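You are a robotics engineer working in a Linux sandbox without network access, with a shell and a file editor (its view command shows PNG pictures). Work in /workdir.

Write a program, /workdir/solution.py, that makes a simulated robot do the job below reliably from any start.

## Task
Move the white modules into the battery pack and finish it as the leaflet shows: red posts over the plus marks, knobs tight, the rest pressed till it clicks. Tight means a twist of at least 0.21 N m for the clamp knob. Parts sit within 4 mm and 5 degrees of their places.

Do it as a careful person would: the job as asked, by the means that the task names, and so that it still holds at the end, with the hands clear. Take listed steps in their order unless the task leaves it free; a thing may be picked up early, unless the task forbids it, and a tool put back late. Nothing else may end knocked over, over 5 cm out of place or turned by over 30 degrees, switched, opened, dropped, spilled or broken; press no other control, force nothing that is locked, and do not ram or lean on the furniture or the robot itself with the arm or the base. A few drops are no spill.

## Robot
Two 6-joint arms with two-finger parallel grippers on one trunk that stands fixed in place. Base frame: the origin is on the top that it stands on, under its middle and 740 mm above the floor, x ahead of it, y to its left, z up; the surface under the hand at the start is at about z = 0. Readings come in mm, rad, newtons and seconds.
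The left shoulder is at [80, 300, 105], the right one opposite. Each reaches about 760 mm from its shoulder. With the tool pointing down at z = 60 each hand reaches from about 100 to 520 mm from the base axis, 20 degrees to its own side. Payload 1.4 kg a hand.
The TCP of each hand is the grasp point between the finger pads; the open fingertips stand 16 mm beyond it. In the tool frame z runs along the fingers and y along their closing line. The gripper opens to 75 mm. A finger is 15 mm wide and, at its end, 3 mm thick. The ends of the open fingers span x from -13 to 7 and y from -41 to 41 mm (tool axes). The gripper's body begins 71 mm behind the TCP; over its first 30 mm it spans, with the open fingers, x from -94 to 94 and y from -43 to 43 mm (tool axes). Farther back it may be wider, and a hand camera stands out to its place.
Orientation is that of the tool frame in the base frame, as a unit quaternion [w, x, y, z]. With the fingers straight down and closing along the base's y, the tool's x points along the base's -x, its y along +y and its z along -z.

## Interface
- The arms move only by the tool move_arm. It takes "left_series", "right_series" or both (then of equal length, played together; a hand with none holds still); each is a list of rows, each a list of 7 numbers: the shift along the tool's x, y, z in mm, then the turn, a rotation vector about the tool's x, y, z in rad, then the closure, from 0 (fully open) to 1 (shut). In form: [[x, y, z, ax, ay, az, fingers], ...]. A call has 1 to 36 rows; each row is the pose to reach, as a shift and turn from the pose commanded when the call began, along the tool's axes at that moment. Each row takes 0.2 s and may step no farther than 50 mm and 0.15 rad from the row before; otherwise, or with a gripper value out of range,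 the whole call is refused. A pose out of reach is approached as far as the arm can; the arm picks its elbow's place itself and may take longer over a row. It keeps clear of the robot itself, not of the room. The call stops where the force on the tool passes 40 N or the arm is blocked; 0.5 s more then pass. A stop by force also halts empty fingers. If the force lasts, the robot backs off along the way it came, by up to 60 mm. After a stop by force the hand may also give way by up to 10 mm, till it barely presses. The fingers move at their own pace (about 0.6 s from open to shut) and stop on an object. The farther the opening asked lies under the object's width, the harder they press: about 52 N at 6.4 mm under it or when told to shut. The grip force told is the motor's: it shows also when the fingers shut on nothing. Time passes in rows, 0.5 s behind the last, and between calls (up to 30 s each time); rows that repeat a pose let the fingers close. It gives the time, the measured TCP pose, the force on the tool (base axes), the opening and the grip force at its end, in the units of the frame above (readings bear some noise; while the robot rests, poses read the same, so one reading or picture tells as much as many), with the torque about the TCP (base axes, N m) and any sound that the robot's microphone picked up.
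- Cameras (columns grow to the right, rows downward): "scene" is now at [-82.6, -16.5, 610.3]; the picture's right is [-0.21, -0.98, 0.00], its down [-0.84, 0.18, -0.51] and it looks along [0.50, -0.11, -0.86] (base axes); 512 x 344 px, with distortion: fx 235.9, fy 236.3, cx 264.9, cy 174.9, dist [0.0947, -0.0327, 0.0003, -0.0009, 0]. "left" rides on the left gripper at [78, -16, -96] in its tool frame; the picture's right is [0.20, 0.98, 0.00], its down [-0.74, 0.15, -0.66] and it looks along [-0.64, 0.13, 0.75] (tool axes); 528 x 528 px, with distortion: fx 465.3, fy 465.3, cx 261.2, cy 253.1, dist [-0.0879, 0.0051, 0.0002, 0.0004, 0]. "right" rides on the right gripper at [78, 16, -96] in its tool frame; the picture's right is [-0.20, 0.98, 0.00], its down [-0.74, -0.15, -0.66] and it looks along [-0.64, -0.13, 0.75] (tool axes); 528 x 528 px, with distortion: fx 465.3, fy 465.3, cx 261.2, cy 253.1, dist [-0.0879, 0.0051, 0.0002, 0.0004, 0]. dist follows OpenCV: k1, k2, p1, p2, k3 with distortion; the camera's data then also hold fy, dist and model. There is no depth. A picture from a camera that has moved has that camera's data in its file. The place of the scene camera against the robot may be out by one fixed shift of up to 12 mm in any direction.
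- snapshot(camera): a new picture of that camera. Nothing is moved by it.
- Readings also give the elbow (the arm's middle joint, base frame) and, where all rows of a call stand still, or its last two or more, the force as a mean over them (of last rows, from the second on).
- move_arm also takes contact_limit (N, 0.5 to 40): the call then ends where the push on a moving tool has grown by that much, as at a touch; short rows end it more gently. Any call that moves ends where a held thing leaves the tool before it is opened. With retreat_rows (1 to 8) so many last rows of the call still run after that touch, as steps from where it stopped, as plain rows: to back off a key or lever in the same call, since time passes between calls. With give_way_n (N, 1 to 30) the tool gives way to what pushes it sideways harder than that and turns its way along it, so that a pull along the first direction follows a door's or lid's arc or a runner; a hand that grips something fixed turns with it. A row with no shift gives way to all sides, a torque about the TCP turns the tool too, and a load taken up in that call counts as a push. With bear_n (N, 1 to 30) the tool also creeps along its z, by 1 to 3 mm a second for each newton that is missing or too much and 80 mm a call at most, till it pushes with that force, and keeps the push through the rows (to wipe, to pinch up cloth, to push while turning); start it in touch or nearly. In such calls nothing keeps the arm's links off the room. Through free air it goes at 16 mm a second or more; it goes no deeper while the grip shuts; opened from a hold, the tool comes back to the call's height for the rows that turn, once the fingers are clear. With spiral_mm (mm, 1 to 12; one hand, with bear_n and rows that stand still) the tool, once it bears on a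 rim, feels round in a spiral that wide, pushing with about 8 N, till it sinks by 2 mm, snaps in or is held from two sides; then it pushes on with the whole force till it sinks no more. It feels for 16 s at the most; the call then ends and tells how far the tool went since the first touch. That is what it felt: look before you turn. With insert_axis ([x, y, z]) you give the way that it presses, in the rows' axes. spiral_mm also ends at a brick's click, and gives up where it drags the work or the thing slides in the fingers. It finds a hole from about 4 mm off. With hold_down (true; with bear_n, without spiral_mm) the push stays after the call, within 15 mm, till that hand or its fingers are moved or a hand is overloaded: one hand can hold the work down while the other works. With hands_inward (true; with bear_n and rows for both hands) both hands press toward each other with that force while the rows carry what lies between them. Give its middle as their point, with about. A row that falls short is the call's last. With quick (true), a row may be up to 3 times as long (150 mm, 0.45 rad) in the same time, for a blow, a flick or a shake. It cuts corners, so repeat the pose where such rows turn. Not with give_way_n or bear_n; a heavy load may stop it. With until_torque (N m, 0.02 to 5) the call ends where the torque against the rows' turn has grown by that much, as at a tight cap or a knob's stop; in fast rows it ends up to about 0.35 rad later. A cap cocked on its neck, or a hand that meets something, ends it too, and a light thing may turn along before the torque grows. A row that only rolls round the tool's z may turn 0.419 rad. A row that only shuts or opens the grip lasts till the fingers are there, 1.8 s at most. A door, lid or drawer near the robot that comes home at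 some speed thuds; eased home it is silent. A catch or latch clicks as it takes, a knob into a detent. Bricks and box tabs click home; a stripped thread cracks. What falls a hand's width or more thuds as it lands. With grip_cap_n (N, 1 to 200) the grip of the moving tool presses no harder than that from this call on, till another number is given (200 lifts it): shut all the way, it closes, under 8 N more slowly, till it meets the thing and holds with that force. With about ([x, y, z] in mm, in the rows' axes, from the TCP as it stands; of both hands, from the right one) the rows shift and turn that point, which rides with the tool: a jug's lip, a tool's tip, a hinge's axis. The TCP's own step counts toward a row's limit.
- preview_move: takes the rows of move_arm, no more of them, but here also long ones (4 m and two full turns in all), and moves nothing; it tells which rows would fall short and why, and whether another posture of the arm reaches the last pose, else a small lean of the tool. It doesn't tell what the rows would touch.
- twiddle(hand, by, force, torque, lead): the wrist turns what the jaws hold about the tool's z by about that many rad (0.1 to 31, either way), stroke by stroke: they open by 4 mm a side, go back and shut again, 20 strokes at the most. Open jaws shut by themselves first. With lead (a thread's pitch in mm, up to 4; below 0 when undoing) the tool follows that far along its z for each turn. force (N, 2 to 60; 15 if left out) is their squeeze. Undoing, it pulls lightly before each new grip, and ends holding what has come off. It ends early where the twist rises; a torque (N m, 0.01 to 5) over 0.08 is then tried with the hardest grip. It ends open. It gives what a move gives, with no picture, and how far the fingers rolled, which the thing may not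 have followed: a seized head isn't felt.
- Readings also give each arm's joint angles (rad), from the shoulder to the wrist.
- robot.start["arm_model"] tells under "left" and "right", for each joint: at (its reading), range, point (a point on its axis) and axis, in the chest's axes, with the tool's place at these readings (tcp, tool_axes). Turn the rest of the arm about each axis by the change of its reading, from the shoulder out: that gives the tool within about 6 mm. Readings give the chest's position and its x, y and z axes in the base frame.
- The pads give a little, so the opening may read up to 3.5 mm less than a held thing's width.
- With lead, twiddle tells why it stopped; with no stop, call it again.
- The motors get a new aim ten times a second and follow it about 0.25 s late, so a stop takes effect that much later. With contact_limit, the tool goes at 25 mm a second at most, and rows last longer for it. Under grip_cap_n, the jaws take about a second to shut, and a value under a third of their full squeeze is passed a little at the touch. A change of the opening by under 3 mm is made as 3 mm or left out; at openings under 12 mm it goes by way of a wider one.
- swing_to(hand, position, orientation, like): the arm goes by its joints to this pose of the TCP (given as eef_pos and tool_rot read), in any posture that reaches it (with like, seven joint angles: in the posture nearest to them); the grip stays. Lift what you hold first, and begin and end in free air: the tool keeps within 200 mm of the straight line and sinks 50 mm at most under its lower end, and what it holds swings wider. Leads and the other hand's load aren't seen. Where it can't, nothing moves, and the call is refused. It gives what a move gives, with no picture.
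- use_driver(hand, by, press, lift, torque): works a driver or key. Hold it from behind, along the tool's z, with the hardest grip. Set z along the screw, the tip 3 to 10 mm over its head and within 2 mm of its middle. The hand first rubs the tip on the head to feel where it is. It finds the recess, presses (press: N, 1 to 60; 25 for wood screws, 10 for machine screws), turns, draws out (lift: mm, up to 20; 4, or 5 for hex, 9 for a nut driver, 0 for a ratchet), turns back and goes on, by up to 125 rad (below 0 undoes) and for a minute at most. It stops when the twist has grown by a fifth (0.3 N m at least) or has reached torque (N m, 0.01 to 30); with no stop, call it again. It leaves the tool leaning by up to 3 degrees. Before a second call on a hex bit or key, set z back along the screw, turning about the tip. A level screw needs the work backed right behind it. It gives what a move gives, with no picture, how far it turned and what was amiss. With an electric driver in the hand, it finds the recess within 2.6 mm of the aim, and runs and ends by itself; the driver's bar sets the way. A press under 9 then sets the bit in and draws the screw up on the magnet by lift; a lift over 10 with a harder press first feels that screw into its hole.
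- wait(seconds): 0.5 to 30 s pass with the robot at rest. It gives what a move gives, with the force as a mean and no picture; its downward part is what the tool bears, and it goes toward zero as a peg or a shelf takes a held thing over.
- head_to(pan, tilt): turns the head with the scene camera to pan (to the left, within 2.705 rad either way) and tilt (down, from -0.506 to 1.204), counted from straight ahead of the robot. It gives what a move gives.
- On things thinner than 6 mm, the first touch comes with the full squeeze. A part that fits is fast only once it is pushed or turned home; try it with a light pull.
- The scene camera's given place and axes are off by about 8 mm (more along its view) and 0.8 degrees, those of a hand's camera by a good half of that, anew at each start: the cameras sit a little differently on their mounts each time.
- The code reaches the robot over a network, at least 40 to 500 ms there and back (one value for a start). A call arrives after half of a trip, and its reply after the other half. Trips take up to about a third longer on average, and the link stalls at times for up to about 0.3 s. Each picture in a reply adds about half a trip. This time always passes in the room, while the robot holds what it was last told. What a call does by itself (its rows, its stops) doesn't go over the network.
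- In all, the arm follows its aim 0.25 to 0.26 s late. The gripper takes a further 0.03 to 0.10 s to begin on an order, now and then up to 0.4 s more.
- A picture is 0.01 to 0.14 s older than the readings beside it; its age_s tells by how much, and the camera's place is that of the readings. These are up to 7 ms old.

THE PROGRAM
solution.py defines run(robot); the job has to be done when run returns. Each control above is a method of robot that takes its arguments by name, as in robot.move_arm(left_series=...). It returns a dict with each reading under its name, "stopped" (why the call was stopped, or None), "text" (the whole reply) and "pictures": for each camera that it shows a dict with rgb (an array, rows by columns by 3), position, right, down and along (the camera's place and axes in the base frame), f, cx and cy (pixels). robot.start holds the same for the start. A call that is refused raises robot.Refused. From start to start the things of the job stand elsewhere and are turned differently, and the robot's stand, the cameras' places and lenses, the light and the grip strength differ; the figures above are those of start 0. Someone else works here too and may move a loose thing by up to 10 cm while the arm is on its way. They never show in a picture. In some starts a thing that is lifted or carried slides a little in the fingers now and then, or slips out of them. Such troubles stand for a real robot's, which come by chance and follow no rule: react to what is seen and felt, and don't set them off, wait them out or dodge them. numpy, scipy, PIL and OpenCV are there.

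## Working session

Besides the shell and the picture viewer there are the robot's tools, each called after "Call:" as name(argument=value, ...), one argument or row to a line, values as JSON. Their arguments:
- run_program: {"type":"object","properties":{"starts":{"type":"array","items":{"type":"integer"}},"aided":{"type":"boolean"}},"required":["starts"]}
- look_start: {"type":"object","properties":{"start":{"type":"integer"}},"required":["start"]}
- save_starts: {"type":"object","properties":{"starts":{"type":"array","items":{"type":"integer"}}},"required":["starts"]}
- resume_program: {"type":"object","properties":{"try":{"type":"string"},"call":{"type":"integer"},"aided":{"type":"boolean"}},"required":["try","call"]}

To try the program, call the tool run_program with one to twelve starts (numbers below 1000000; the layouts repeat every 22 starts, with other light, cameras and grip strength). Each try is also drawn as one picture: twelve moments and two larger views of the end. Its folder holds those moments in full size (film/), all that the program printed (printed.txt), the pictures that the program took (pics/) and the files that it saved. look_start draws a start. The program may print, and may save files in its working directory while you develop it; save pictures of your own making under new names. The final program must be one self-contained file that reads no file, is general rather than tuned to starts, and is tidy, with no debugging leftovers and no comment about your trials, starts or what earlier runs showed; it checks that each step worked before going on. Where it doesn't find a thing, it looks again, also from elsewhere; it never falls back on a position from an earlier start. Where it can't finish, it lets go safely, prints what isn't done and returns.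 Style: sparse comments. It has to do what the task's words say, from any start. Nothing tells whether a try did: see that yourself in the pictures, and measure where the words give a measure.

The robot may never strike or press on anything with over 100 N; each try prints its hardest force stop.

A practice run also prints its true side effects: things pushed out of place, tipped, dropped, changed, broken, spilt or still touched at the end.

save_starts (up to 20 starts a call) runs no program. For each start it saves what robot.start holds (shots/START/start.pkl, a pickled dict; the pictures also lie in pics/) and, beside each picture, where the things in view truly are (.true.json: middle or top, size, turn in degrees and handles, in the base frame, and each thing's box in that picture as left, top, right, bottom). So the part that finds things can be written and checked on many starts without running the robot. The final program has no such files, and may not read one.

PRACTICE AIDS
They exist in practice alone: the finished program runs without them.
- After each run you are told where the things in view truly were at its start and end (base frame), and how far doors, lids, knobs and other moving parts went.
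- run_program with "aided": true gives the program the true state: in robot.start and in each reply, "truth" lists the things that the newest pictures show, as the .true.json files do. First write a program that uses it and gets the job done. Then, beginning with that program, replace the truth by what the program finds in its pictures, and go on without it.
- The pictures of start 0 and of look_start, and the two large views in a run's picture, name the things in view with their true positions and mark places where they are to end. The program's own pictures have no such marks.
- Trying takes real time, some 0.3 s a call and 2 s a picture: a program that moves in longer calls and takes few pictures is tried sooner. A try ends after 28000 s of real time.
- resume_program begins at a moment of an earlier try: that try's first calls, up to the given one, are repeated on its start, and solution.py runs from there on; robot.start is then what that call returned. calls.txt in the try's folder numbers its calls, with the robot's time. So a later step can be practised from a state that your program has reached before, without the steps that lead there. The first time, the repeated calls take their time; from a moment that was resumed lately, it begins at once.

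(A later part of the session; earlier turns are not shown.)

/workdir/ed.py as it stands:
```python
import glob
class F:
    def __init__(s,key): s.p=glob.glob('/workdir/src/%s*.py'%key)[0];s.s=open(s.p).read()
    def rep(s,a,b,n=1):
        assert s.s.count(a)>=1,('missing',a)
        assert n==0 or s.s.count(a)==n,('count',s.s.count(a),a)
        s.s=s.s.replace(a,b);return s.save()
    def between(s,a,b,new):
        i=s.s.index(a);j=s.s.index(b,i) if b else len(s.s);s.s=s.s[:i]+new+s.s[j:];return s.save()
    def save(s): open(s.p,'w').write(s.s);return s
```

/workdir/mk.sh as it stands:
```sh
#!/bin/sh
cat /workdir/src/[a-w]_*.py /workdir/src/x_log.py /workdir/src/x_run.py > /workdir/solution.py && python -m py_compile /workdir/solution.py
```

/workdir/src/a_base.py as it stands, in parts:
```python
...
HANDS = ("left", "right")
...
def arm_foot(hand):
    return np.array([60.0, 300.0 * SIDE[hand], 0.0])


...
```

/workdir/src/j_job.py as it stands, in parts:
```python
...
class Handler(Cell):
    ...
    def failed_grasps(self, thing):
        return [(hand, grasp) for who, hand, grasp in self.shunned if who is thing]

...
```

```bash
cd /workdir && export OMP_NUM_THREADS=1 OPENBLAS_NUM_THREADS=1 && echo '{}' > cfg.json && python - <<'E'
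from ed import F
F('k').rep("""        for thing in loose:
            drag = self.planner.drag(thing, self.failed_grasps(thing))
            if drag:
""","""        for thing in loose:
            drag = min(np.linalg.norm(thing.T[:3, 3] - arm_foot(hand)) for hand in HANDS) > 400 and self.planner.drag(thing, self.failed_grasps(thing))
            if drag:
""")
E
./mk.sh; cat show.py; ls runs | tail -30
```

```text
exec(open('devw.py').read())
class Dummy: pass
def run_dir(n): return glob.glob('runs/%03d_*'%int(n))[0]
def pics_of(d): return sorted(glob.glob(d+'/pics/*.png'),key=lambda p:int(os.path.basename(p).split('_')[0]))
if __name__=='__main__' and len(sys.argv)>1 and sys.argv[0]=='show.py':
    d=run_dir(sys.argv[1]);job=load(d+'/ck_%s.pkl'%(sys.argv[2] if len(sys.argv)>2 else 'end'),Dummy())
    P=pics_of(d);ims=[]
    for k in sys.argv[3:] or [-1]:
        p=P[int(k)];eye=p[:-4].split('_')[-1];print(p)
        v=job.eyes.view_of(eye,loadpic(p))
        raw=np.clip(v.rgb,0,255).astype(np.uint8)[:,:,::-1]
        raw=cv2.resize((255*(raw/255)**0.7).astype(np.uint8),None,fx=1.5,fy=1.5)
        ims+=[raw[::-1,::-1] if eye in HANDS else raw,overlay(job.world,eye,v,1.5)]
    tile(ims,2)
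013_start17
014_start17
015_start17
016_start17
017_start17
018_start17
019_start17
020_start17
021_start17
022_start17
023_start17
024_start17
025_start0
025_start10
025_start3
025_start6
026_start22
026_start23
026_start24
026_start26
026_start27
026_start30
026_start33
026_start34
026_start36
026_start38
026_start41
028_start27
028_start39
x027_start39
```

Call:
run_program(
  starts=[3,22,36,24],
)

```text
start 3: the program ran to its end; ended at 2043 s after 796 calls; force stops 0; side effects: none; picture: runs/029_start3/film.png
truly, at the start (base frame, mm): pack chassis middle [330.0, 54.0, 42.0], turned -92.0 degrees; pack module middle [249.0, 310.0, 36.0], turned -99.0 degrees; pack module middle [302.0, 388.0, 36.0], turned -91.0 degrees; pack module middle [450.0, 296.0, 36.0], turned -73.0 degrees; pack module middle [434.0, 390.0, 36.0], turned -90.0 degrees; cooling spacer middle [449.0, -170.0, 47.0], turned -89.0 degrees; cooling spacer middle [451.0, -214.0, 47.0], turned -89.0 degrees; cooling spacer middle [452.0, -258.0, 47.0], turned -89.0 degrees; cooling spacer middle [453.0, -302.0, 47.0], turned -89.0 degrees; cooling spacer middle [454.0, -346.0, 47.0], turned -89.0 degrees; clamp frame middle [488.0, 63.0, 18.0], turned -92.0 degrees; clamp knob middle [130.0, -46.0, 15.0], turned -159.0 degrees; clamp knob middle [549.0, -230.0, 15.0], turned -10.0 degrees; busbar link middle [368.0, -340.0, 9.0], turned -101.0 degrees; busbar link middle [587.0, -388.0, 9.0], turned 56.0 degrees; busbar link middle [191.0, -180.0, 9.0], turned 160.0 degrees
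truly, at the end (base frame, mm): pack chassis middle [330.0, 54.0, 42.0], turned -92.0 degrees; pack module middle [356.0, 85.0, 46.0], turned 88.0 degrees; pack module middle [352.0, 20.0, 46.0], turned -92.0 degrees; pack module middle [349.0, -46.0, 46.0], turned 88.0 degrees; pack module middle [358.0, 151.0, 46.0], turned -92.0 degrees; cooling spacer middle [353.0, 54.0, 51.0], turned -92.0 degrees; cooling spacer middle [356.0, 119.0, 51.0], turned 87.0 degrees; cooling spacer middle [348.0, -78.0, 51.0], turned -92.0 degrees; cooling spacer middle [359.0, 185.0, 51.0], turned -92.0 degrees; cooling spacer middle [351.0, -14.0, 51.0], turned -92.0 degrees; clamp frame middle [352.0, 54.0, 72.0], turned -92.0 degrees; clamp knob middle [360.0, 213.0, 91.0], turned -119.0 degrees; clamp knob middle [347.0, -107.0, 91.0], turned -177.0 degrees; busbar link middle [394.0, -15.0, 80.0], turned 88.0 degrees; busbar link middle [399.0, 117.0, 80.0], turned 88.0 degrees; busbar link middle [311.0, 55.0, 80.0], turned -93.0 degrees
Trying again: the right arm is held up
Trying again: the clamp knob is not where it was
Trying again: the fingers do not get round the busbar link
Trying again: the right arm was stopped: stopped in row 36 (right hand): the held thing left the tool; the commanded pose is now the measured one
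The pack is finished.
795 calls 1508s {'move_arm': 1193, 'head_to': 8, 'snapshot': 160, 'swing_to': 3}

start 22: the program ran to its end; ended at 3742 s after 1477 calls; force stops 0; side effects: none; picture: runs/029_start22/film.png
truly, at the start (base frame, mm): pack chassis middle [293.0, -150.0, 42.0], turned 95.0 degrees; pack module middle [167.0, 98.0, 36.0], turned -110.0 degrees; pack module middle [284.0, 208.0, 36.0], turned -100.0 degrees; pack module middle [427.0, 112.0, 36.0], turned -103.0 degrees; pack module middle [636.0, 200.0, 36.0], turned -49.0 degrees; cooling spacer middle [449.0, -369.0, 47.0], turned -94.0 degrees; cooling spacer middle [446.0, -413.0, 47.0], turned -94.0 degrees; cooling spacer middle [443.0, -457.0, 47.0], turned -94.0 degrees; cooling spacer middle [441.0, -501.0, 47.0], turned -94.0 degrees; cooling spacer middle [438.0, -545.0, 47.0], turned -94.0 degrees; clamp frame middle [477.0, -137.0, 18.0], turned -97.0 degrees; clamp knob middle [348.0, -430.0, 15.0], turned 135.0 degrees; clamp knob middle [306.0, -609.0, 15.0], turned 11.0 degrees; busbar link middle [395.0, -650.0, 9.0], turned -166.0 degrees; busbar link middle [250.0, -429.0, 9.0], turned -180.0 degrees; busbar link middle [604.0, -516.0, 9.0], turned 148.0 degrees
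truly, at the end (base frame, mm): pack chassis middle [293.0, -150.0, 42.0], turned 95.0 degrees; pack module middle [272.0, -184.0, 46.0], turned -85.0 degrees; pack module middle [260.0, -53.0, 46.0], turned -85.0 degrees; pack module middle [277.0, -250.0, 46.0], turned 95.0 degrees; pack module middle [266.0, -119.0, 46.0], turned 95.0 degrees; cooling spacer middle [280.0, -281.0, 51.0], turned -85.0 degrees; cooling spacer middle [275.0, -216.0, 51.0], turned -85.0 degrees; cooling spacer middle [258.0, -19.0, 51.0], turned -85.0 degrees; cooling spacer middle [264.0, -85.0, 51.0], turned -84.0 degrees; cooling spacer middle [269.0, -151.0, 51.0], turned -85.0 degrees; clamp frame middle [267.0, -151.0, 72.0], turned -85.0 degrees; clamp knob middle [256.0, 8.0, 91.0], turned 176.0 degrees; clamp knob middle [282.0, -311.0, 91.0], turned 49.0 degrees; busbar link middle [220.0, -89.0, 80.0], turned -85.0 degrees; busbar link middle [312.0, -148.0, 80.0], turned -85.0 degrees; busbar link middle [231.0, -221.0, 80.0], turned -86.0 degrees
Trying again: the right arm was stopped: stopped in row 6 (right hand): the held thing left the tool; the commanded pose is now the measured one
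Trying again: the fingers do not get round the cell monitor
Trying again: the right arm was stopped: stopped in row 6 (right hand): the held thing left the tool; the commanded pose is now the measured one
Trying again: the fingers do not get round the cell monitor
Trying again: the cell monitor is not where it was
Trying again: the fingers do not get round the cell monitor
Trying again: the fingers do not get round the service plug
Trying again: the service plug is not where it was
Trying again: no service plug was found within reach
Trying again: no service plug was found within reach
Trying again: no service plug was found within reach
Trying again: no service plug was found within reach
Trying again: no service plug was found within reach
Trying again: no service plug was found within reach
Trying again: no service plug was found within reach
Not done: service plug
1477 calls 2503s {'move_arm': 1916, 'head_to': 27, 'snapshot': 298, 'swing_to': 2}

start 36: the program ran to its end; ended at 2155 s after 879 calls; force stops 0; side effects: none; picture: runs/029_start36/film.png
truly, at the start (base frame, mm): pack chassis middle [334.0, 279.0, 42.0], turned -88.0 degrees; pack module middle [154.0, 597.0, 36.0], turned -27.0 degrees; pack module middle [295.0, 586.0, 36.0], turned 81.0 degrees; pack module middle [429.0, 506.0, 36.0], turned -87.0 degrees; pack module middle [639.0, 540.0, 36.0], turned -1.0 degrees; cooling spacer middle [395.0, -2.0, 47.0], turned -90.0 degrees; cooling spacer middle [395.0, -46.0, 47.0], turned -90.0 degrees; cooling spacer middle [395.0, -90.0, 47.0], turned -90.0 degrees; cooling spacer middle [396.0, -134.0, 47.0], turned -90.0 degrees; cooling spacer middle [396.0, -178.0, 47.0], turned -90.0 degrees; clamp frame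 middle [498.0, 269.0, 18.0], turned -85.0 degrees; clamp knob middle [222.0, -172.0, 15.0], turned 58.0 degrees; clamp knob middle [383.0, -279.0, 15.0], turned 75.0 degrees; busbar link middle [290.0, -46.0, 9.0], turned -121.0 degrees; busbar link middle [72.0, 83.0, 9.0], turned -109.0 degrees; busbar link middle [162.0, -58.0, 9.0], turned 69.0 degrees
truly, at the end (base frame, mm): pack chassis middle [334.0, 279.0, 42.0], turned -88.0 degrees; pack module middle [355.0, 379.0, 46.0], turned -88.0 degrees; pack module middle [357.0, 313.0, 46.0], turned 92.0 degrees; pack module middle [359.0, 247.0, 46.0], turned -88.0 degrees; pack module middle [362.0, 181.0, 46.0], turned 92.0 degrees; cooling spacer middle [361.0, 214.0, 51.0], turned -88.0 degrees; cooling spacer middle [356.0, 346.0, 51.0], turned -88.0 degrees; cooling spacer middle [358.0, 279.0, 51.0], turned -89.0 degrees; cooling spacer middle [363.0, 148.0, 51.0], turned -89.0 degrees; clamp frame middle [359.0, 281.0, 72.0], turned -88.0 degrees; clamp knob middle [364.0, 120.0, 91.0], turned -20.0 degrees; busbar link middle [315.0, 278.0, 80.0], turned -89.0 degrees; busbar link middle [404.0, 215.0, 80.0], turned -88.0 degrees; busbar link middle [399.0, 347.0, 80.0], turned 92.0 degrees; terminal cap middle [312.0, 377.0, 82.0], turned -156.0 degrees; terminal cap middle [319.0, 179.0, 82.0], turned -142.0 degrees
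Trying again: the left arm was stopped: stopped in row 7 (left hand): the held thing left the tool; the commanded pose is now the measured one
Trying again: the module is not where it was
Trying again: the cooling spacer is not where it was
Trying again: the cooling spacer is not where it was
Trying again: the right arm was stopped: stopped in row 24 (right hand): the held thing left the tool; the commanded pose is now the measured one
Trying again: the clamp frame is not where it was
Trying again: the clamp frame is not where it was
Trying again: the right arm is held up
Trying again: the right arm is held up
Trying again: the right arm is held up
Trying again: the right arm is held up
Trying again: the right arm is held up
Trying again: the right arm is held up
Trying again: the right arm is held up
Trying again: the right arm is held up
Trying again: the right arm is held up
Not done: service plug
879 calls 1650s {'move_arm': 1272, 'head_to': 8, 'snapshot': 175, 'swing_to': 10}

start 24: the program ran to its end; ended at 1936 s after 847 calls; force stops 0; side effects: none; picture: runs/029_start24/film.png
truly, at the start (base frame, mm): pack chassis middle [334.0, 282.0, 42.0], turned -89.0 degrees; pack module middle [278.0, 510.0, 36.0], turned -89.0 degrees; pack module middle [308.0, 598.0, 36.0], turned -85.0 degrees; pack module middle [447.0, 522.0, 36.0], turned -77.0 degrees; pack module middle [635.0, 540.0, 36.0], turned 100.0 degrees; cooling spacer middle [494.0, 23.0, 47.0], turned -94.0 degrees; cooling spacer middle [491.0, -21.0, 47.0], turned -94.0 degrees; cooling spacer middle [487.0, -65.0, 47.0], turned -94.0 degrees; cooling spacer middle [484.0, -109.0, 47.0], turned -94.0 degrees; cooling spacer middle [480.0, -153.0, 47.0],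 turned -94.0 degrees; clamp frame middle [512.0, 279.0, 18.0], turned -89.0 degrees; clamp knob middle [447.0, -234.0, 15.0], turned 158.0 degrees; clamp knob middle [57.0, 139.0, 15.0], turned -149.0 degrees; busbar link middle [124.0, -87.0, 9.0], turned 0.0 degrees; busbar link middle [282.0, -166.0, 9.0], turned -161.0 degrees; busbar link middle [164.0, 129.0, 9.0], turned -147.0 degrees
truly, at the end (base frame, mm): pack chassis middle [334.0, 282.0, 42.0], turned -89.0 degrees; pack module middle [357.0, 381.0, 46.0], turned -89.0 degrees; pack module middle [359.0, 249.0, 46.0], turned -89.0 degrees; pack module middle [360.0, 183.0, 46.0], turned 90.0 degrees; pack module middle [358.0, 314.0, 46.0], turned 91.0 degrees; cooling spacer middle [360.0, 150.0, 51.0], turned -90.0 degrees; cooling spacer middle [357.0, 347.0, 51.0], turned -90.0 degrees; cooling spacer middle [358.0, 215.0, 51.0], turned -90.0 degrees; cooling spacer middle [357.0, 282.0, 51.0], turned -90.0 degrees; clamp frame middle [359.0, 281.0, 72.0], turned -89.0 degrees; clamp knob middle [360.0, 122.0, 91.0], turned 79.0 degrees; busbar link middle [315.0, 281.0, 80.0], turned -90.0 degrees; busbar link middle [399.0, 349.0, 80.0], turned 91.0 degrees; busbar link middle [402.0, 217.0, 80.0], turned 91.0 degrees; terminal cap middle [316.0, 182.0, 82.0], turned -101.0 degrees; cell monitor middle [262.0, 355.0, 37.0], turned 91.0 degrees
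Trying again: the cell monitor is not where it was
Trying again: the right arm is held up
The pack is finished.
847 calls 1488s {'move_arm': 1176, 'head_to': 8, 'snapshot': 155, 'swing_to': 4}
```

```bash
cd /workdir && ls runs/029_start3 | grep -v ck_ && cat runs/029_start3/printed.txt | head -30; grep -v -e '---' runs/029_start3/dbg.txt | cut -c1-200 | head -330
```

```text
calls.txt
dbg.txt
film
film.png
lags.pkl
log.pkl
pics
printed.txt
solution.py
Trying again: the right arm is held up
Trying again: the clamp knob is not where it was
Trying again: the fingers do not get round the busbar link
Trying again: the right arm was stopped: stopped in row 36 (right hand): the held thing left the tool; the commanded pose is now the measured one
The pack is finished.
795 calls 1508s {'move_arm': 1193, 'head_to': 8, 'snapshot': 160, 'swing_to': 3}
26 search ['clamp knob', 'service plug', 'busbar link', 'red cap', 'cell monitor', 'plug stand'] [360. 520.   0.]
30 search ['red cap', 'busbar link', 'clamp knob', 'cell monitor'] [120. -30.   0.]
32 search ['red cap', 'busbar link', 'clamp knob', 'cell monitor'] [ 190. -160.    0.]
34 search ['red cap', 'busbar link', 'clamp knob', 'cell monitor'] [ 600. -280.    0.]
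37 search ['busbar link', 'cell monitor'] [600. 380.   0.]
40 search ['busbar link'] [ 370. -320.    0.]
40 costs [0.0, 0.2, 0.0, 0.0]
41 pick module left lean 0 gap 70 [424.8 395.2   0. ] 
50 at grasp [1.0 0.1 2.2 | 0.2 0.5 -0.0] gap 50.0 50
52 put module [-99.   0.  10.] lean 1 [348.9 155.1  10.2]
54 load 4.0 0.70 0.8 [-0.3 -0.3 3.0 | 0.4 -0.7 -0.2]
59 over [0.3 0.9 20.6 | 0.3 0.0 -0.1] down [0.5 2.2 -0.5 | 0.1 -0.1 0.0] []
60 press 8 [349.3 155.1  60.5] []
64 costs [0.1, 0.4, 0.1]
64 pick module left lean 10 gap 70 [293.5 393.5  -0.1] 
72 at grasp [-0.5 0.3 -0.1 | 0.2 -0.1 -0.1] gap 49.8 50
74 put module [33.  0. 10.] lean 10 [344.2  23.2  10.2]
84 over [-0.2 1.7 19.8 | 0.1 0.0 0.1] down [1.1 -1.5 0.7 | -0.3 -0.1 -0.1] []
85 press 8 [342.1  22.8  62.2] []
89 costs [3.3, 3.4]
89 pick module left lean 0 gap 70 [440.9 300.5  -0. ] 
96 at grasp [0.4 0.7 -1.5 | -0.0 -0.0 -0.0] gap 49.8 50
98 put module None lean 0 [130. 100.   0.]
100 load 4.0 0.73 2.9 [-0.5 -0.4 6.6 | 0.4 -1.3 -0.0]
103 over [1.5 2.2 4.7 | 0.5 0.1 -0.0] down [1.9 0.7 1.3 | -0.1 -0.4 -0.1] []
106 costs [0.3, 3.4]
107 pick module right lean 0 gap 70 [130.7  98.1   0. ] 
115 at grasp [0.2 -0.3 0.9 | -0.1 0.0 -0.1] gap 49.8 50
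117 put module [99.  0. 10.] lean 0 [341.8 -42.7  10.3]
128 over [-1.7 0.2 17.1 | 0.5 0.4 -0.2] down [1.0 1.5 0.7 | -0.2 -0.3 0.2] []
129 press 8 [339.4 -43.2  60.9] []
133 costs [3.5]
134 pick module left lean 10 gap 70 [239.9 313.5  -0.1] 
142 at grasp [0.5 0.4 -0.6 | -0.1 0.2 -0.3] gap 49.8 50
144 put module None lean 10 [130. 100.   0.]
150 over [-1.0 2.6 2.6 | 0.3 -0.2 -0.2] down [-0.2 1.5 1.9 | 0.4 -0.0 -0.1] []
153 costs [0.4]
153 pick module left lean 0 gap 70 [128.5  99.8   0. ] 
160 at grasp [0.3 0.6 -0.2 | -0.2 -0.0 0.0] gap 49.8 50
162 put module [-33.   0.  10.] lean 0 [346.1  89.   10. ]
167 over [0.3 -0.2 21.0 | 0.1 -0.3 -0.1] down [-1.1 -1.4 -0.9 | 0.3 0.2 0.2] []
168 press 8 [347.3  88.4  59.8] []
172 costs [0.4, 0.4, 0.4, 0.4, 0.4]
173 pick cooling spacer right lean 10 gap 33 [ 443.6 -255.2    5.7] 
180 at grasp [0.3 -0.6 -0.5 | -0.1 0.1 -0.0] gap 12.6 13.4
182 put cooling spacer [132.   0.  10.] lean 10 [340.2 -76.   10.4]
191 over [-0.7 0.5 60.0 | 0.1 0.0 -0.0] down [-0.1 2.9 -1.8 | 0.5 0.5 0.3] []
192 press 8 [335.4 -76.2  88.3] []
196 costs [0.6, 0.6, 0.6, 0.6]
196 pick cooling spacer right lean 20 gap 33 [ 445.9 -343.3    6. ] 
203 at grasp [-0.7 -0.3 -0.6 | -0.1 -0.2 -0.0] gap 12.6 13.4
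205 put cooling spacer [66.  0. 10.] lean 20 [342.5 -10.2  10.2]
212 over [0.5 0.1 59.9 | 0.0 -0.1 0.2] down [-1.8 2.9 -2.4 | 0.1 1.2 0.3] []
213 press 8 [336.6 -10.4  87. ] []
217 costs [1.2, 1.2, 1.2]
217 pick cooling spacer right lean 30 gap 33 [ 441.  -167.9    5.2] 
224 at grasp [0.1 0.3 -0.2 | -0.0 -0.2 -0.0] gap 12.6 13.4
226 put cooling spacer [ 0.  0. 10.] lean 30 [344.8  55.6  10. ]
234 over [-0.3 0.5 59.6 | -0.0 0.2 0.0] down [-1.6 2.8 -0.9 | 0.5 0.1 -0.2] []
235 press 8 [337.3  54.   85.9] []
239 costs [3.3, 3.3]
239 pick cooling spacer right lean 10 gap 33 [ 444.3 -299.7    5.7] 
248 at grasp [0.1 1.0 0.1 | -0.1 0.1 -0.1] gap 12.6 13.4
250 put cooling spacer None lean 10 [130.  90.   0.]
255 over [0.7 -1.5 4.7 | -0.2 -0.0 -0.1] down [-2.5 2.3 -0.3 | 0.1 0.4 0.1] []
258 costs [0.2, 3.3]
259 pick cooling spacer left lean 10 gap 33 [127.7  87.5   0. ] 
266 at grasp [-0.1 -0.1 -0.5 | -0.2 -0.2 0.1] gap 12.6 13.4
268 put cooling spacer [-132.    0.   10.] lean 10 [349.8 187.4   9.8]
277 over [0.0 0.1 59.5 | -0.0 -0.0 0.0] down [0.4 1.5 -1.8 | 0.4 -0.2 0.0] []
278 press 8 [346.8 187.8  88.3] []
282 costs [3.4]
283 pick cooling spacer right lean 10 gap 33 [ 442.  -211.6    5.3] 
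290 at grasp [0.6 0.6 1.2 | -0.3 -0.0 -0.2] gap 12.6 13.4
292 put cooling spacer None lean 10 [130.  90.   0.]
294 load 0.3 0.44 3.8 [0.0 -0.5 0.0 | 0.4 -0.0 0.2]
297 over [0.3 0.6 4.6 | 0.1 0.2 -0.3] down [-3.5 2.1 -0.4 | 0.5 0.4 0.1] []
300 costs [0.3]
301 pick cooling spacer left lean 10 gap 33 [129.9  85.9   0. ] 
310 at grasp [0.0 1.2 -0.9 | -0.1 -0.1 -0.1] gap 12.6 13.4
312 put cooling spacer [-66.   0.  10.] lean 10 [347.2 121.6   9.8]
320 over [-0.5 -0.7 59.2 | -0.2 0.1 -0.0] down [-0.5 -1.6 -1.8 | -0.6 0.2 0.2] []
321 press 8 [344.2 121.8  88.6] []
325 costs [0.8]
325 pick clamp frame left lean 16 gap 74 [479.1  66.2  13.6] 
333 at grasp [-1.2 0.9 -1.3 | -0.0 -0.2 0.1] gap 53.3 54
335 put clamp frame [ 0.  0. 68.] lean 16 [344.7  55.7  67.9]
341 helper [-1.3 0.0 1.0 | -0.1 0.1 0.0]
347 over [0.2 0.3 18.8 | 0.1 -0.1 -0.1] down [0.2 1.2 0.6 | 0.6 -0.4 -0.1] []
349 press 8 [343.5  58.   86.6] []
353 costs [0.2, 1.6]
353 pick clamp knob left lean 0 gap 49 [121.1 -43.5   0.1] 
360 at grasp [0.7 0.2 -0.7 | -0.2 0.3 -0.2] gap 28.3 28.7
362 put clamp knob [-160.     0.    82.3] lean 1 [351.  215.2  81.9]
370 over [-0.2 0.7 4.2 | -0.3 -0.1 0.0] down [0.8 0.8 0.2 | 0.1 -0.1 -0.1] []
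373 thread -231.13239517357744 rise 0.4734034527169939
377 costs [1.5]
379 pick clamp knob right lean 0 gap 49 [ 540.3 -227.6    0.1] 
382 TROUBLE the right arm is held up
383 costs [1.6]
383 pick clamp knob right lean 0 gap 49 [ 540.3 -227.6    0.1] 
386 TROUBLE the clamp knob is not where it was
389 search ['clamp knob'] [ 550. -220.    0.]
389 costs [0.5]
389 pick clamp knob right lean 0 gap 49 [ 520.5 -230.1    0. ] 
396 at grasp [-0.1 0.7 -0.6 | -0.2 -0.0 -0.0] gap 27.5 28.7
398 put clamp knob [160.    0.   82.3] lean 0 [ 338.4 -104.7   82.3]
405 over [0.3 0.3 4.9 | 0.0 -0.2 -0.3] down [0.8 0.5 0.3 | 0.1 -0.1 -0.0] []
407 thread -216.11015880992926 rise 0.3261943272894854
418 stroke 240 turns 1.27 [-0.2 -1.3 -1.0 | -0.3 0.2 0.0] -0.09 28.8
424 stroke 240 turns 1.93 [-0.2 -0.7 -1.9 | -0.3 0.2 0.0] -0.08 28.3
430 stroke 239 turns 2.60 [0.3 -2.1 -0.9 | -0.5 0.1 0.0] -0.12 27.7
436 stroke 239 turns 3.26 [0.1 -1.2 -0.7 | -0.6 0.1 -0.0] -0.09 28.8
442 stroke 239 turns 3.92 [-0.2 -1.0 -1.2 | -0.5 -0.0 -0.0] -0.09 28.3
448 stroke 239 turns 4.59 [0.0 -0.9 -1.7 | -0.5 0.1 -0.0] -0.08 27.9
454 stroke 239 turns 5.25 [0.1 -0.9 -0.2 | -0.5 0.2 0.0] -0.10 28.8
459 stroke 86 turns 5.49 [-0.4 -1.3 0.3 | -0.3 0.1 -0.0] -0.01 28.3
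462 wound True [160.8 -0.2 77.9 | -0.3 0.2 -111.6]
469 stroke 238 turns 1.30 [0.1 -0.2 -2.1 | 0.3 0.5 0.0] 0.02 28.1
475 stroke 238 turns 1.96 [-0.2 -0.2 -0.1 | -0.0 0.1 -0.0] -0.03 28.8
481 stroke 237 turns 2.62 [0.3 0.6 -1.0 | 0.2 0.2 0.0] 0.01 27.7
487 stroke 238 turns 3.28 [-0.4 -0.6 -1.3 | 0.1 0.4 -0.0] 0.02 28.6
493 stroke 238 turns 3.94 [-0.1 -0.6 0.3 | 0.0 0.2 0.0] 0.00 28.3
500 stroke 238 turns 4.60 [-0.2 -0.5 -0.4 | 0.1 0.4 -0.0] 0.04 27.9
506 stroke 237 turns 5.26 [0.7 -0.1 -0.9 | 0.4 -0.0 0.0] -0.01 28.8
512 stroke 238 turns 5.92 [-0.3 -0.6 -0.3 | 0.1 0.0 -0.0] -0.03 27.7
517 STOPPED stopped in row 28 (left hand): the torque grew by the amount asked
519 twist 0.32 0.28
520 twist 0.33 0.28
521 twist 0.32 0.26
522 twist 0.32 0.27
523 twist 0.41 0.38
523 stroke 195 turns 6.47 [0.3 -0.2 -0.6 | -0.1 0.2 0.0] 0.38 28.8
526 wound True [-160.6 0.0 76.3 | -0.1 -0.0 74.0]
533 STOPPED stopped in row 31 (right hand): the torque grew by the amount asked
535 twist 0.25 0.17
536 twist 0.26 0.23
537 twist 0.34 0.31
538 twist 0.30 0.27
539 twist 0.64 0.60
539 stroke 207 turns 6.07 [-0.1 -1.3 -0.4 | -0.0 -0.4 -0.0] 0.60 28.8
542 wound True [159.6 -0.4 76.8 | -0.1 -0.1 116.5]
542 costs [0.5, 2.3, 0.5]
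542 pick busbar link right lean 10 gap 40 [ 182.8 -177.5    0. ] 
550 at grasp [-0.3 0.2 -0.7 | 0.1 0.1 0.1] gap 19.1 19.8
552 put busbar link [  0.  -43.   70.5] lean 10 [302.   57.   70.2]
559 over [-0.0 0.6 15.7 | 0.0 0.2 0.1] down [0.3 -2.2 2.7 | 0.4 0.2 0.0] []
560 press 8 [299.9  55.3  98.5] []
561 press 12 [300.1  54.4  97.9] []
562 KEYS {'heard': 'snap'}
562 press 16 [299.5  54.7  95.5] ['snap']
566 costs [2.2, 0.7]
566 pick busbar link right lean 10 gap 40 [ 359.7 -338.4    0. ] 
575 at grasp [-0.6 -0.4 0.5 | 0.2 0.0 -0.0] gap 19.1 19.8
577 put busbar link [66.  43.  70.5] lean 10 [384.5 -12.2  70.4]
588 over [-0.1 -0.1 14.0 | -0.1 -0.0 0.2] down [0.8 0.3 2.8 | 0.4 0.3 -0.0] []
589 press 8 [384.1 -14.1  96.8] []
590 press 12 [384.3 -15.   95.8] []
591 KEYS {'heard': 'snap'}
591 press 16 [384.4 -15.3  94. ] ['snap']
595 costs [2.5]
595 pick busbar link right lean 40 gap 34 [ 579.4 -385.9    0.1] 
604 TROUBLE the fingers do not get round the busbar link
605 costs [4.2]
605 pick busbar link right lean 20 gap 40 [ 578.4 -386.9    0.2] 
615 at grasp [1.5 1.1 -2.1 | -0.4 0.1 0.2] gap 19.1 19.8
617 put busbar link None lean 20 [120.  70.   0.]
618 STOPPED stopped in row 36 (right hand): the held thing left the tool
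619 TROUBLE the right arm was stopped: stopped in row 36 (right hand): the held thing left the tool; the commanded pose is now the measured one
624 search ['busbar link'] [120.  80.   0.]
624 costs [0.5]
624 pick busbar link left lean 10 gap 40 [118.8  73.5  -0. ] 
633 at grasp [-0.6 -0.0 -0.3 | 0.0 -0.1 -0.1] gap 19.1 19.8
635 put busbar link [-66.   43.   70.5] lean 11 [391.  119.2  70.2]
644 over [1.0 0.5 13.8 | 0.0 -0.2 0.1] down [0.4 0.9 1.2 | 0.3 -0.2 -0.1] []
645 press 8 [390.4 121.5  96.5] []
646 press 12 [390.3 121.8  95.9] []
647 press 16 [389.9 122.3  94.8] []
648 KEYS {'heard': 'snap'}
648 press 20 [388.4 123.1  92.6] ['snap']
652 costs [0.6]
653 pick red cap right lean 24 gap 40 [ 586.1 -301.     0. ] 
661 at grasp [-0.1 -0.5 -0.6 | -0.0 -0.1 0.1] gap 18.5 20
663 put red cap [ 99.  -43.   70.3] lean 24 [297.1 -42.2  70.2]
667 load 0.3 0.50 0.3 [0.1 0.1 -0.1 | -0.1 0.3 0.1]
669 over [0.4 -0.1 14.8 | 0.2 -0.1 -0.1] down [-0.3 0.9 -0.2 | -0.1 0.2 0.0] []
670 KEYS {'heard': 'snap'}
670 press 8 [293.5 -42.8  94.9] ['snap']
674 costs [1.3]
674 pick black cap right lean 36 gap 40 [ 317.4 -190.3    0. ] 
682 at grasp [-0.7 0.8 0.6 | -0.3 -0.1 -0.3] gap 18.5 20
684 put black cap [-99.  -43.   70.3] lean 36 [306.2 155.4  69.9]
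690 over [0.3 0.5 15.0 | -0.0 0.1 -0.2] down [-1.6 -2.4 1.8 | -0.2 0.2 0.5] []
691 KEYS {'heard': 'snap'}
691 press 8 [299.8 153.1  93.4] ['snap']
695 costs [11.8]
696 pick cell monitor left lean 30 gap 75 [575.5 374.1  10.5] MAKESHIFT [ 0. -4. 20.] 0
703 at grasp [-0.3 0.7 -0.6 | -0.4 0.2 0.1] gap 55.0 56.4
705 put cell monitor None lean 30 [ 200.  -185.4   10.9]
708 load 0.3 0.38 1.9 [-0.1 0.0 0.3 | -0.1 0.4 -0.1]
710 LOAD NOT SEEN
711 over [1.1 -1.9 -2.9 | -0.5 0.0 0.1] down [0.7 -0.1 -2.5 | -0.3 -0.0 -0.3] []
714 costs [2.4]
716 pick cell monitor right lean 42 gap 75 [ 199.3 -182.9   10.9] 
726 at grasp [-1.5 1.3 -3.5 | 0.6 -1.1 0.6] gap 55.0 56.4
728 put cell monitor [-75. -94.  12.] lean 51 [253.6 134.1  11.6]
736 over [-0.6 -0.6 12.4 | -0.1 0.1 0.0] down [1.5 -0.1 -3.1 | 0.3 -0.6 0.2] []
737 press 8 [241.8 133.9  47.3] []
738 press 12 [241.7 133.8  46.8] []
739 KEYS {'heard': 'snap'}
739 press 16 [241.6 133.2  45.7] ['snap']
743 costs [5.9]
745 pick service plug left lean 3 gap 56 [408.7 593.   15.4] 
755 at grasp [-1.0 1.6 -1.0 | -0.2 -0.2 -0.0] gap 41.2 42.1
757 put service plug None lean 6 [153.3  66.6  12.9]
763 over [1.7 -4.0 1.6 | 0.1 -0.1 -0.3] down [1.2 2.8 1.3 | 0.1 0.1 0.0] []
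766 costs [2.5]
766 pick service plug left lean 48 gap 62 [152.8  68.3  12.9] 
774 at grasp [0.5 0.2 0.6 | -0.1 0.2 0.2] gap 41.2 42.1
776 load 0.3 0.43 2.1 [-0.1 -0.0 0.8 | 0.2 1.0 0.3]
776 put service plug [ 75. -94.  12.] lean 41 [247.7 -15.7  11.9]
779 load 4.0 0.60 2.3 [-1.8 0.4 2.7 | -0.8 -4.5 -0.8]
784 over [-0.9 0.0 12.2 | 0.2 0.0 0.1] down [0.2 1.6 3.4 | 0.7 -0.6 0.1] []
785 press 8 [240.  -15.2  45.7] []
786 press 12 [239.4 -15.3  43.2] []
787 KEYS {'heard': 'snap'}
787 press 16 [239.6 -14.7  38.6] ['snap']
790 KEYS {'left hand out of reach, approached as far as the arm can': "row 12 (row 12: the arm would meet the robot's body; short by 3.0 mm and 0.0 rad)"}
```

View /workdir/runs/029_start3/film.png

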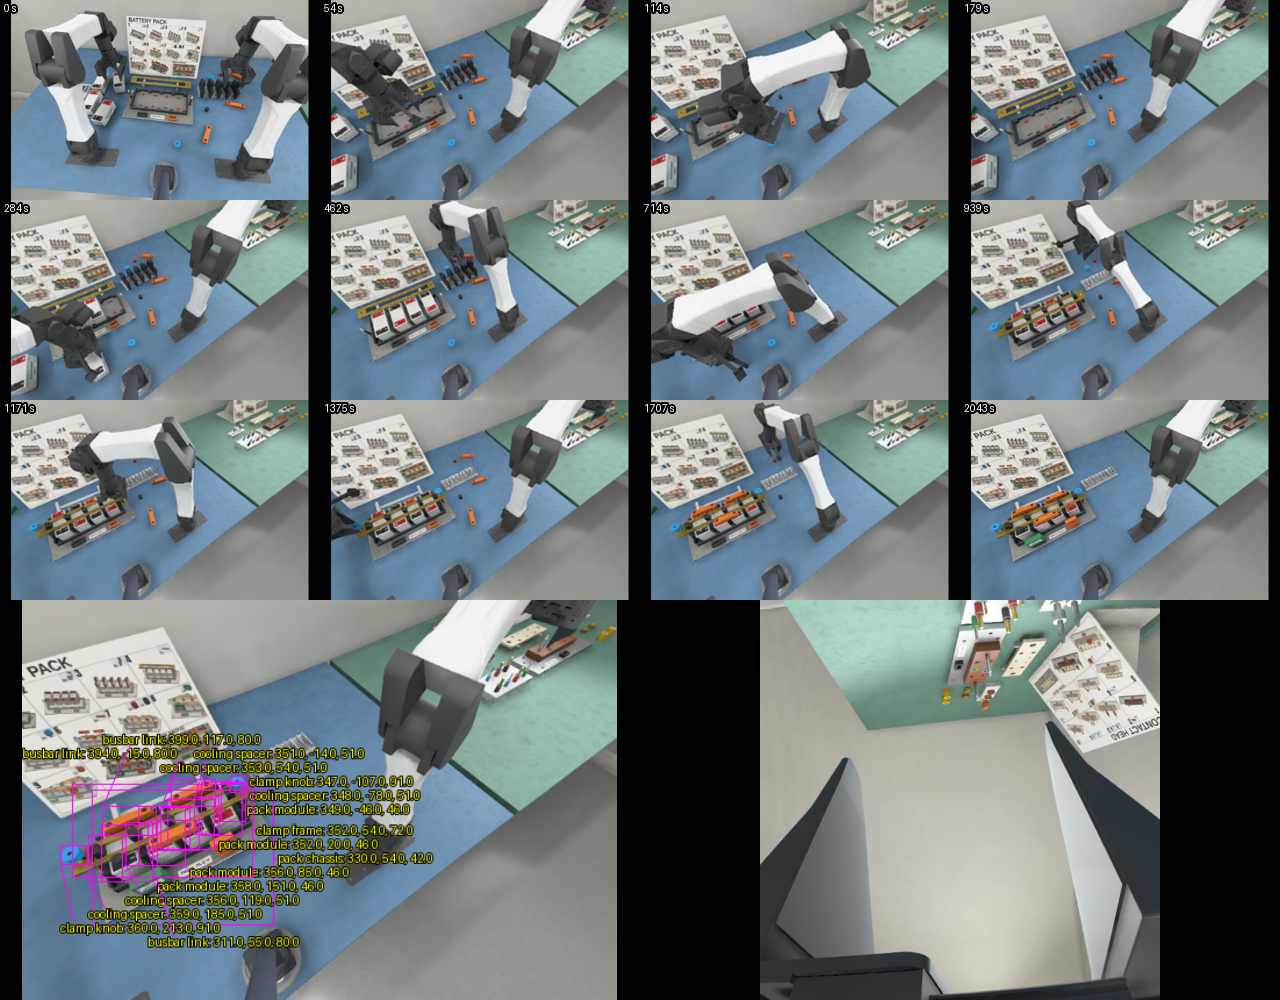

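```bash
cd /workdir && grep -v -e '---' -e ' stroke ' -e ' press 8 ' runs/029_start22/dbg.txt | cut -c1-190 | awk '$1>560' | head -220
```

```text
566 at grasp [1.0 -0.6 1.2 | 0.1 0.3 0.0] gap 19.3 19.8
568 put busbar link [-66.   43.   70.5] lean 40 [ 233.5 -221.3   70.3]
575 over [0.3 -0.1 14.7 | 0.0 -0.0 -0.2] down [-0.2 0.3 10.4 | 0.7 0.1 -0.1] []
580 helper [0.5 -0.0 0.0 | 0.1 -0.1 0.0]
582 over [0.2 -0.3 14.1 | -0.2 -0.0 -0.0] down [0.7 -0.3 1.9 | -0.3 -0.3 -0.2] []
586 press 12 [ 233.8 -228.4   92.5] []
587 press 16 [ 233.  -227.2   91.4] []
588 KEYS {'heard': 'snap'}
588 press 20 [ 232.  -226.8   90.2] ['snap']
592 costs [0.1]
592 pick red cap right lean 12 gap 40 [ 257.9 -541.4   -0.1] 
600 at grasp [1.3 0.1 0.6 | 0.1 -0.1 -0.0] gap 18.7 20
602 put red cap [ 99.  -43.   70.3] lean 12 [305.3 -49.9  70. ]
609 over [-0.2 -0.4 15.4 | 0.1 0.0 -0.2] down [0.5 0.8 2.4 | -0.2 0.1 0.2] []
611 KEYS {'heard': 'snap'}
611 press 12 [300.6 -51.3  95.5] ['snap']
615 costs [0.1]
615 pick black cap right lean 12 gap 40 [ 253.3 -647.     0.1] 
622 at grasp [0.3 0.5 -0.3 | -0.1 -0.1 0.5] gap 18.9 20
624 put black cap [-99.  -43.   70.3] lean 12 [ 322.  -247.1   70.1]
631 over [0.3 0.0 14.9 | -0.0 -0.0 0.1] down [0.2 -1.3 1.6 | -0.4 0.0 -0.1] []
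632 KEYS {'heard': 'snap'}
636 costs [8.1]
637 pick cell monitor left lean 31 gap 66 [235.8 312.   10.5] 
650 at grasp [0.8 1.0 0.9 | 0.2 0.2 -0.2] gap 55.2 56.4
652 put cell monitor None lean 34 [98.7 87.7 10.9]
657 over [0.5 -4.2 0.4 | -0.6 -0.5 0.3] down [1.2 -0.4 0.2 | -0.3 -0.2 -0.1] []
660 costs [7.9]
660 pick cell monitor left lean 42 gap 75 [99.5 86.8 10.9] 
666 TROUBLE the fingers do not get round the cell monitor
667 costs [8.7]
667 pick cell monitor left lean 43 gap 63 [98.2 86.7 10.3] 
680 at grasp [0.9 0.5 -0.6 | -0.4 -0.0 -0.4] gap 55.0 56.4
682 load 0.3 0.47 3.7 [-0.2 -0.4 -1.4 | 0.5 -1.2 0.5]
682 put cell monitor None lean 49 [120.  30.   0.]
685 load 4.0 0.74 0.9 [3.7 0.1 4.5 | -0.1 7.1 -0.0]
688 over [-0.2 -3.8 3.4 | 0.1 -0.3 0.7] down [-1.7 -1.4 -0.7 | 0.7 -0.1 0.8] []
691 costs [0.0]
693 pick cell monitor right lean 0 gap 42 [122.   29.2   0. ] 
701 at grasp [-0.1 -0.8 -1.0 | -0.1 -0.3 -0.0] gap 21.2 21.8
703 put cell monitor [-75. -94.  12.] lean 1 [ 370.2 -220.    11.7]
704 STOPPED stopped in row 6 (right hand): the held thing left the tool
705 TROUBLE the right arm was stopped: stopped in row 6 (right hand): the held thing left the tool; the commanded pose is now the measured one
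710 search ['cell monitor'] [130.  40.   0.]
714 search ['cell monitor'] [ 90. 160.   0.]
714 costs [16.9]
716 pick cell monitor left lean 1 gap 63 [ 68.3 147.2  11.2] MAKESHIFT [12.  -1.  24.6] 0
726 TROUBLE the fingers do not get round the cell monitor
727 costs [18.3]
728 pick cell monitor right lean 22 gap 56 [ 68.3 147.2  10.1] MAKESHIFT [12.  -1.  24.6] 0
733 TROUBLE the cell monitor is not where it was
739 search ['cell monitor'] [ 90. 160.   0.]
739 costs [17.1]
740 pick cell monitor left lean 1 gap 63 [ 68.3 148.4  10.7] MAKESHIFT [12.  -1.  24.6] 0
751 at grasp [2.4 0.1 1.3 | 0.7 0.5 -0.8] gap 49.1 49.2
753 put cell monitor None lean 1 [98.7 87.7 10.9]
758 over [-1.6 -4.7 -0.6 | -0.3 -0.5 0.3] down [-1.5 0.6 -1.1 | -0.2 -0.1 0.0] []
761 costs [7.9]
761 pick cell monitor left lean 42 gap 75 [97.  88.5 10.9] 
767 TROUBLE the fingers do not get round the cell monitor
768 costs [8.7]
768 pick cell monitor left lean 43 gap 63 [96.6 89.  10.2] 
782 at grasp [0.1 -1.9 0.5 | 0.1 -0.5 -0.6] gap 55.0 56.4
784 put cell monitor None lean 42 [120. 100.   0.]
790 over [3.4 -0.2 3.4 | 0.6 -0.5 0.9] down [2.2 -0.2 -0.7 | 0.2 -0.3 0.7] []
793 costs [0.0]
795 pick cell monitor right lean 6 gap 75 [119.1 102.    0. ] 
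803 at grasp [-0.5 0.3 0.2 | -0.1 -0.1 0.1] gap 55.0 56.4
805 put cell monitor [-75. -94.  12.] lean 6 [ 370.2 -220.    11.7]
811 over [-0.2 0.8 12.0 | 0.2 -0.0 -0.1] down [0.2 -0.0 1.2 | -0.2 -0.1 0.0] []
813 KEYS {'heard': 'snap'}
813 press 12 [ 368.4 -220.8   53.1] ['snap']
817 costs [8.8]
818 pick service plug left lean 1 gap 56 [417.  378.9  11.7] 
830 TROUBLE the fingers do not get round the service plug
831 costs [9.8]
831 pick service plug left lean 42 gap 54 [417.  379.1  11.7] 
833 TROUBLE the service plug is not where it was
836 search ['service plug'] [420. 380.   0.]
838 search ['service plug'] [390. 340.   0.]
840 search ['service plug'] [450. 460.   0.]
842 search ['service plug'] [500. 330.   0.]
844 search ['service plug'] [430. 630.   0.]
846 search ['service plug'] [240. 640.   0.]
848 search ['service plug'] [330. 430.   0.]
850 search ['service plug'] [560. 620.   0.]
852 search ['service plug'] [120. 600.   0.]
854 search ['service plug'] [370. 730.   0.]
856 search ['service plug'] [390. 260.   0.]
858 search ['service plug'] [330. 600.   0.]
867 search ['service plug'] [530. 420.   0.]
870 search ['service plug'] [-100. -420.    0.]
872 search ['service plug'] [-150. -540.    0.]
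875 search ['service plug'] [300. 340.   0.]
878 search ['service plug'] [ -30. -880.    0.]
882 search ['service plug'] [-100. -180.    0.]
884 search ['service plug'] [640. 600.   0.]
886 search ['service plug'] [480. 700.   0.]
888 search ['service plug'] [260. 720.   0.]
891 search ['service plug'] [-100. -610.    0.]
894 search ['service plug'] [380. 490.   0.]
897 search ['service plug'] [-150. -460.    0.]
900 search ['service plug'] [480. 260.   0.]
904 search ['service plug'] [-70. 170.   0.]
907 search ['service plug'] [ 210. -870.    0.]
910 search ['service plug'] [490. 580.   0.]
914 search ['service plug'] [-90. -90.   0.]
918 search ['service plug'] [200. 580.   0.]
918 TROUBLE no service plug was found within reach
920 search ['service plug'] [410. 340.   0.]
922 search ['service plug'] [440. 650.   0.]
924 search ['service plug'] [240. 640.   0.]
927 search ['service plug'] [-150. -500.    0.]
930 search ['service plug'] [390. 350.   0.]
932 search ['service plug'] [570. 620.   0.]
934 search ['service plug'] [120. 600.   0.]
936 search ['service plug'] [340. 720.   0.]
939 search ['service plug'] [-110. -420.    0.]
942 search ['service plug'] [350. 600.   0.]
945 search ['service plug'] [-110. -590.    0.]
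949 search ['service plug'] [-100. -180.    0.]
959 search ['service plug'] [ -30. -880.    0.]
962 search ['service plug'] [650. 600.   0.]
964 search ['service plug'] [440. 730.   0.]
966 search ['service plug'] [230. 710.   0.]
968 search ['service plug'] [490. 590.   0.]
972 search ['service plug'] [-70. 170.   0.]
976 search ['service plug'] [430. 360.   0.]
979 search ['service plug'] [ 210. -870.    0.]
981 search ['service plug'] [-90. -90.   0.]
984 search ['service plug'] [200. 580.   0.]
987 search ['service plug'] [  60. -870.    0.]
990 search ['service plug'] [ 50. 590.   0.]
992 search ['service plug'] [520. 690.   0.]
995 search ['service plug'] [ 410. -870.    0.]
999 search ['service plug'] [ -90. -360.    0.]
1003 search ['service plug'] [ -90. -660.    0.]
1005 search ['service plug'] [ -90. -510.    0.]
1009 search ['service plug'] [-80.  90.   0.]
1009 TROUBLE no service plug was found within reach
1013 search ['service plug'] [410. 340.   0.]
1015 search ['service plug'] [440. 650.   0.]
1017 search ['service plug'] [240. 640.   0.]
1020 search ['service plug'] [-150. -500.    0.]
1023 search ['service plug'] [390. 350.   0.]
1025 search ['service plug'] [570. 620.   0.]
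1027 search ['service plug'] [120. 600.   0.]
1029 search ['service plug'] [340. 720.   0.]
1032 search ['service plug'] [-110. -420.    0.]
1035 search ['service plug'] [350. 600.   0.]
1038 search ['service plug'] [-110. -590.    0.]
1042 search ['service plug'] [-100. -180.    0.]
1052 search ['service plug'] [ -30. -880.    0.]
1055 search ['service plug'] [650. 600.   0.]
1057 search ['service plug'] [440. 730.   0.]
1059 search ['service plug'] [230. 710.   0.]
1061 search ['service plug'] [490. 590.   0.]
1065 search ['service plug'] [-70. 170.   0.]
1069 search ['service plug'] [430. 360.   0.]
1072 search ['service plug'] [ 210. -870.    0.]
1074 search ['service plug'] [-90. -90.   0.]
1077 search ['service plug'] [200. 580.   0.]
1080 search ['service plug'] [  60. -870.    0.]
1083 search ['service plug'] [ 50. 590.   0.]
1085 search ['service plug'] [520. 690.   0.]
1088 search ['service plug'] [ 410. -870.    0.]
1092 search ['service plug'] [ -90. -360.    0.]
1096 search ['service plug'] [ -90. -660.    0.]
1098 search ['service plug'] [ -90. -510.    0.]
1102 search ['service plug'] [-80.  90.   0.]
1102 TROUBLE no service plug was found within reach
1106 search ['service plug'] [390. 350.   0.]
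1108 search ['service plug'] [430. 360.   0.]
1110 search ['service plug'] [440. 650.   0.]
1112 search ['service plug'] [240. 640.   0.]
1115 search ['service plug'] [-150. -500.    0.]
1118 search ['service plug'] [570. 620.   0.]
1120 search ['service plug'] [120. 600.   0.]
1122 search ['service plug'] [340. 720.   0.]
1125 search ['service plug'] [-110. -420.    0.]
1128 search ['service plug'] [350. 600.   0.]
1131 search ['service plug'] [-110. -590.    0.]
1135 search ['service plug'] [-100. -180.    0.]
1145 search ['service plug'] [ -30. -880.    0.]
1148 search ['service plug'] [650. 600.   0.]
1150 search ['service plug'] [440. 730.   0.]
1152 search ['service plug'] [230. 710.   0.]
1154 search ['service plug'] [490. 590.   0.]
1158 search ['service plug'] [-70. 170.   0.]
1162 search ['service plug'] [390. 340.   0.]
1165 search ['service plug'] [ 210. -870.    0.]
1167 search ['service plug'] [-90. -90.   0.]
1170 search ['service plug'] [200. 580.   0.]
1173 search ['service plug'] [  60. -870.    0.]
1176 search ['service plug'] [ 50. 590.   0.]
1178 search ['service plug'] [520. 690.   0.]
1181 search ['service plug'] [ 410. -870.    0.]
1185 search ['service plug'] [ -90. -360.    0.]
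1189 search ['service plug'] [ -90. -660.    0.]
1191 search ['service plug'] [ -90. -510.    0.]
1195 search ['service plug'] [-80.  90.   0.]
1195 TROUBLE no service plug was found within reach
1199 search ['service plug'] [390. 350.   0.]
1201 search ['service plug'] [430. 360.   0.]
1203 search ['service plug'] [440. 650.   0.]
1205 search ['service plug'] [240. 640.   0.]
1208 search ['service plug'] [-150. -500.    0.]
1211 search ['service plug'] [570. 620.   0.]
1213 search ['service plug'] [120. 600.   0.]
1215 search ['service plug'] [340. 720.   0.]
1218 search ['service plug'] [-110. -420.    0.]
1221 search ['service plug'] [350. 600.   0.]
1224 search ['service plug'] [-110. -590.    0.]
1228 search ['service plug'] [-100. -180.    0.]
1238 search ['service plug'] [ -30. -880.    0.]
1241 search ['service plug'] [650. 600.   0.]
1243 search ['service plug'] [440. 730.   0.]
1245 search ['service plug'] [230. 710.   0.]
1247 search ['service plug'] [490. 590.   0.]
1251 search ['service plug'] [-70. 170.   0.]
```

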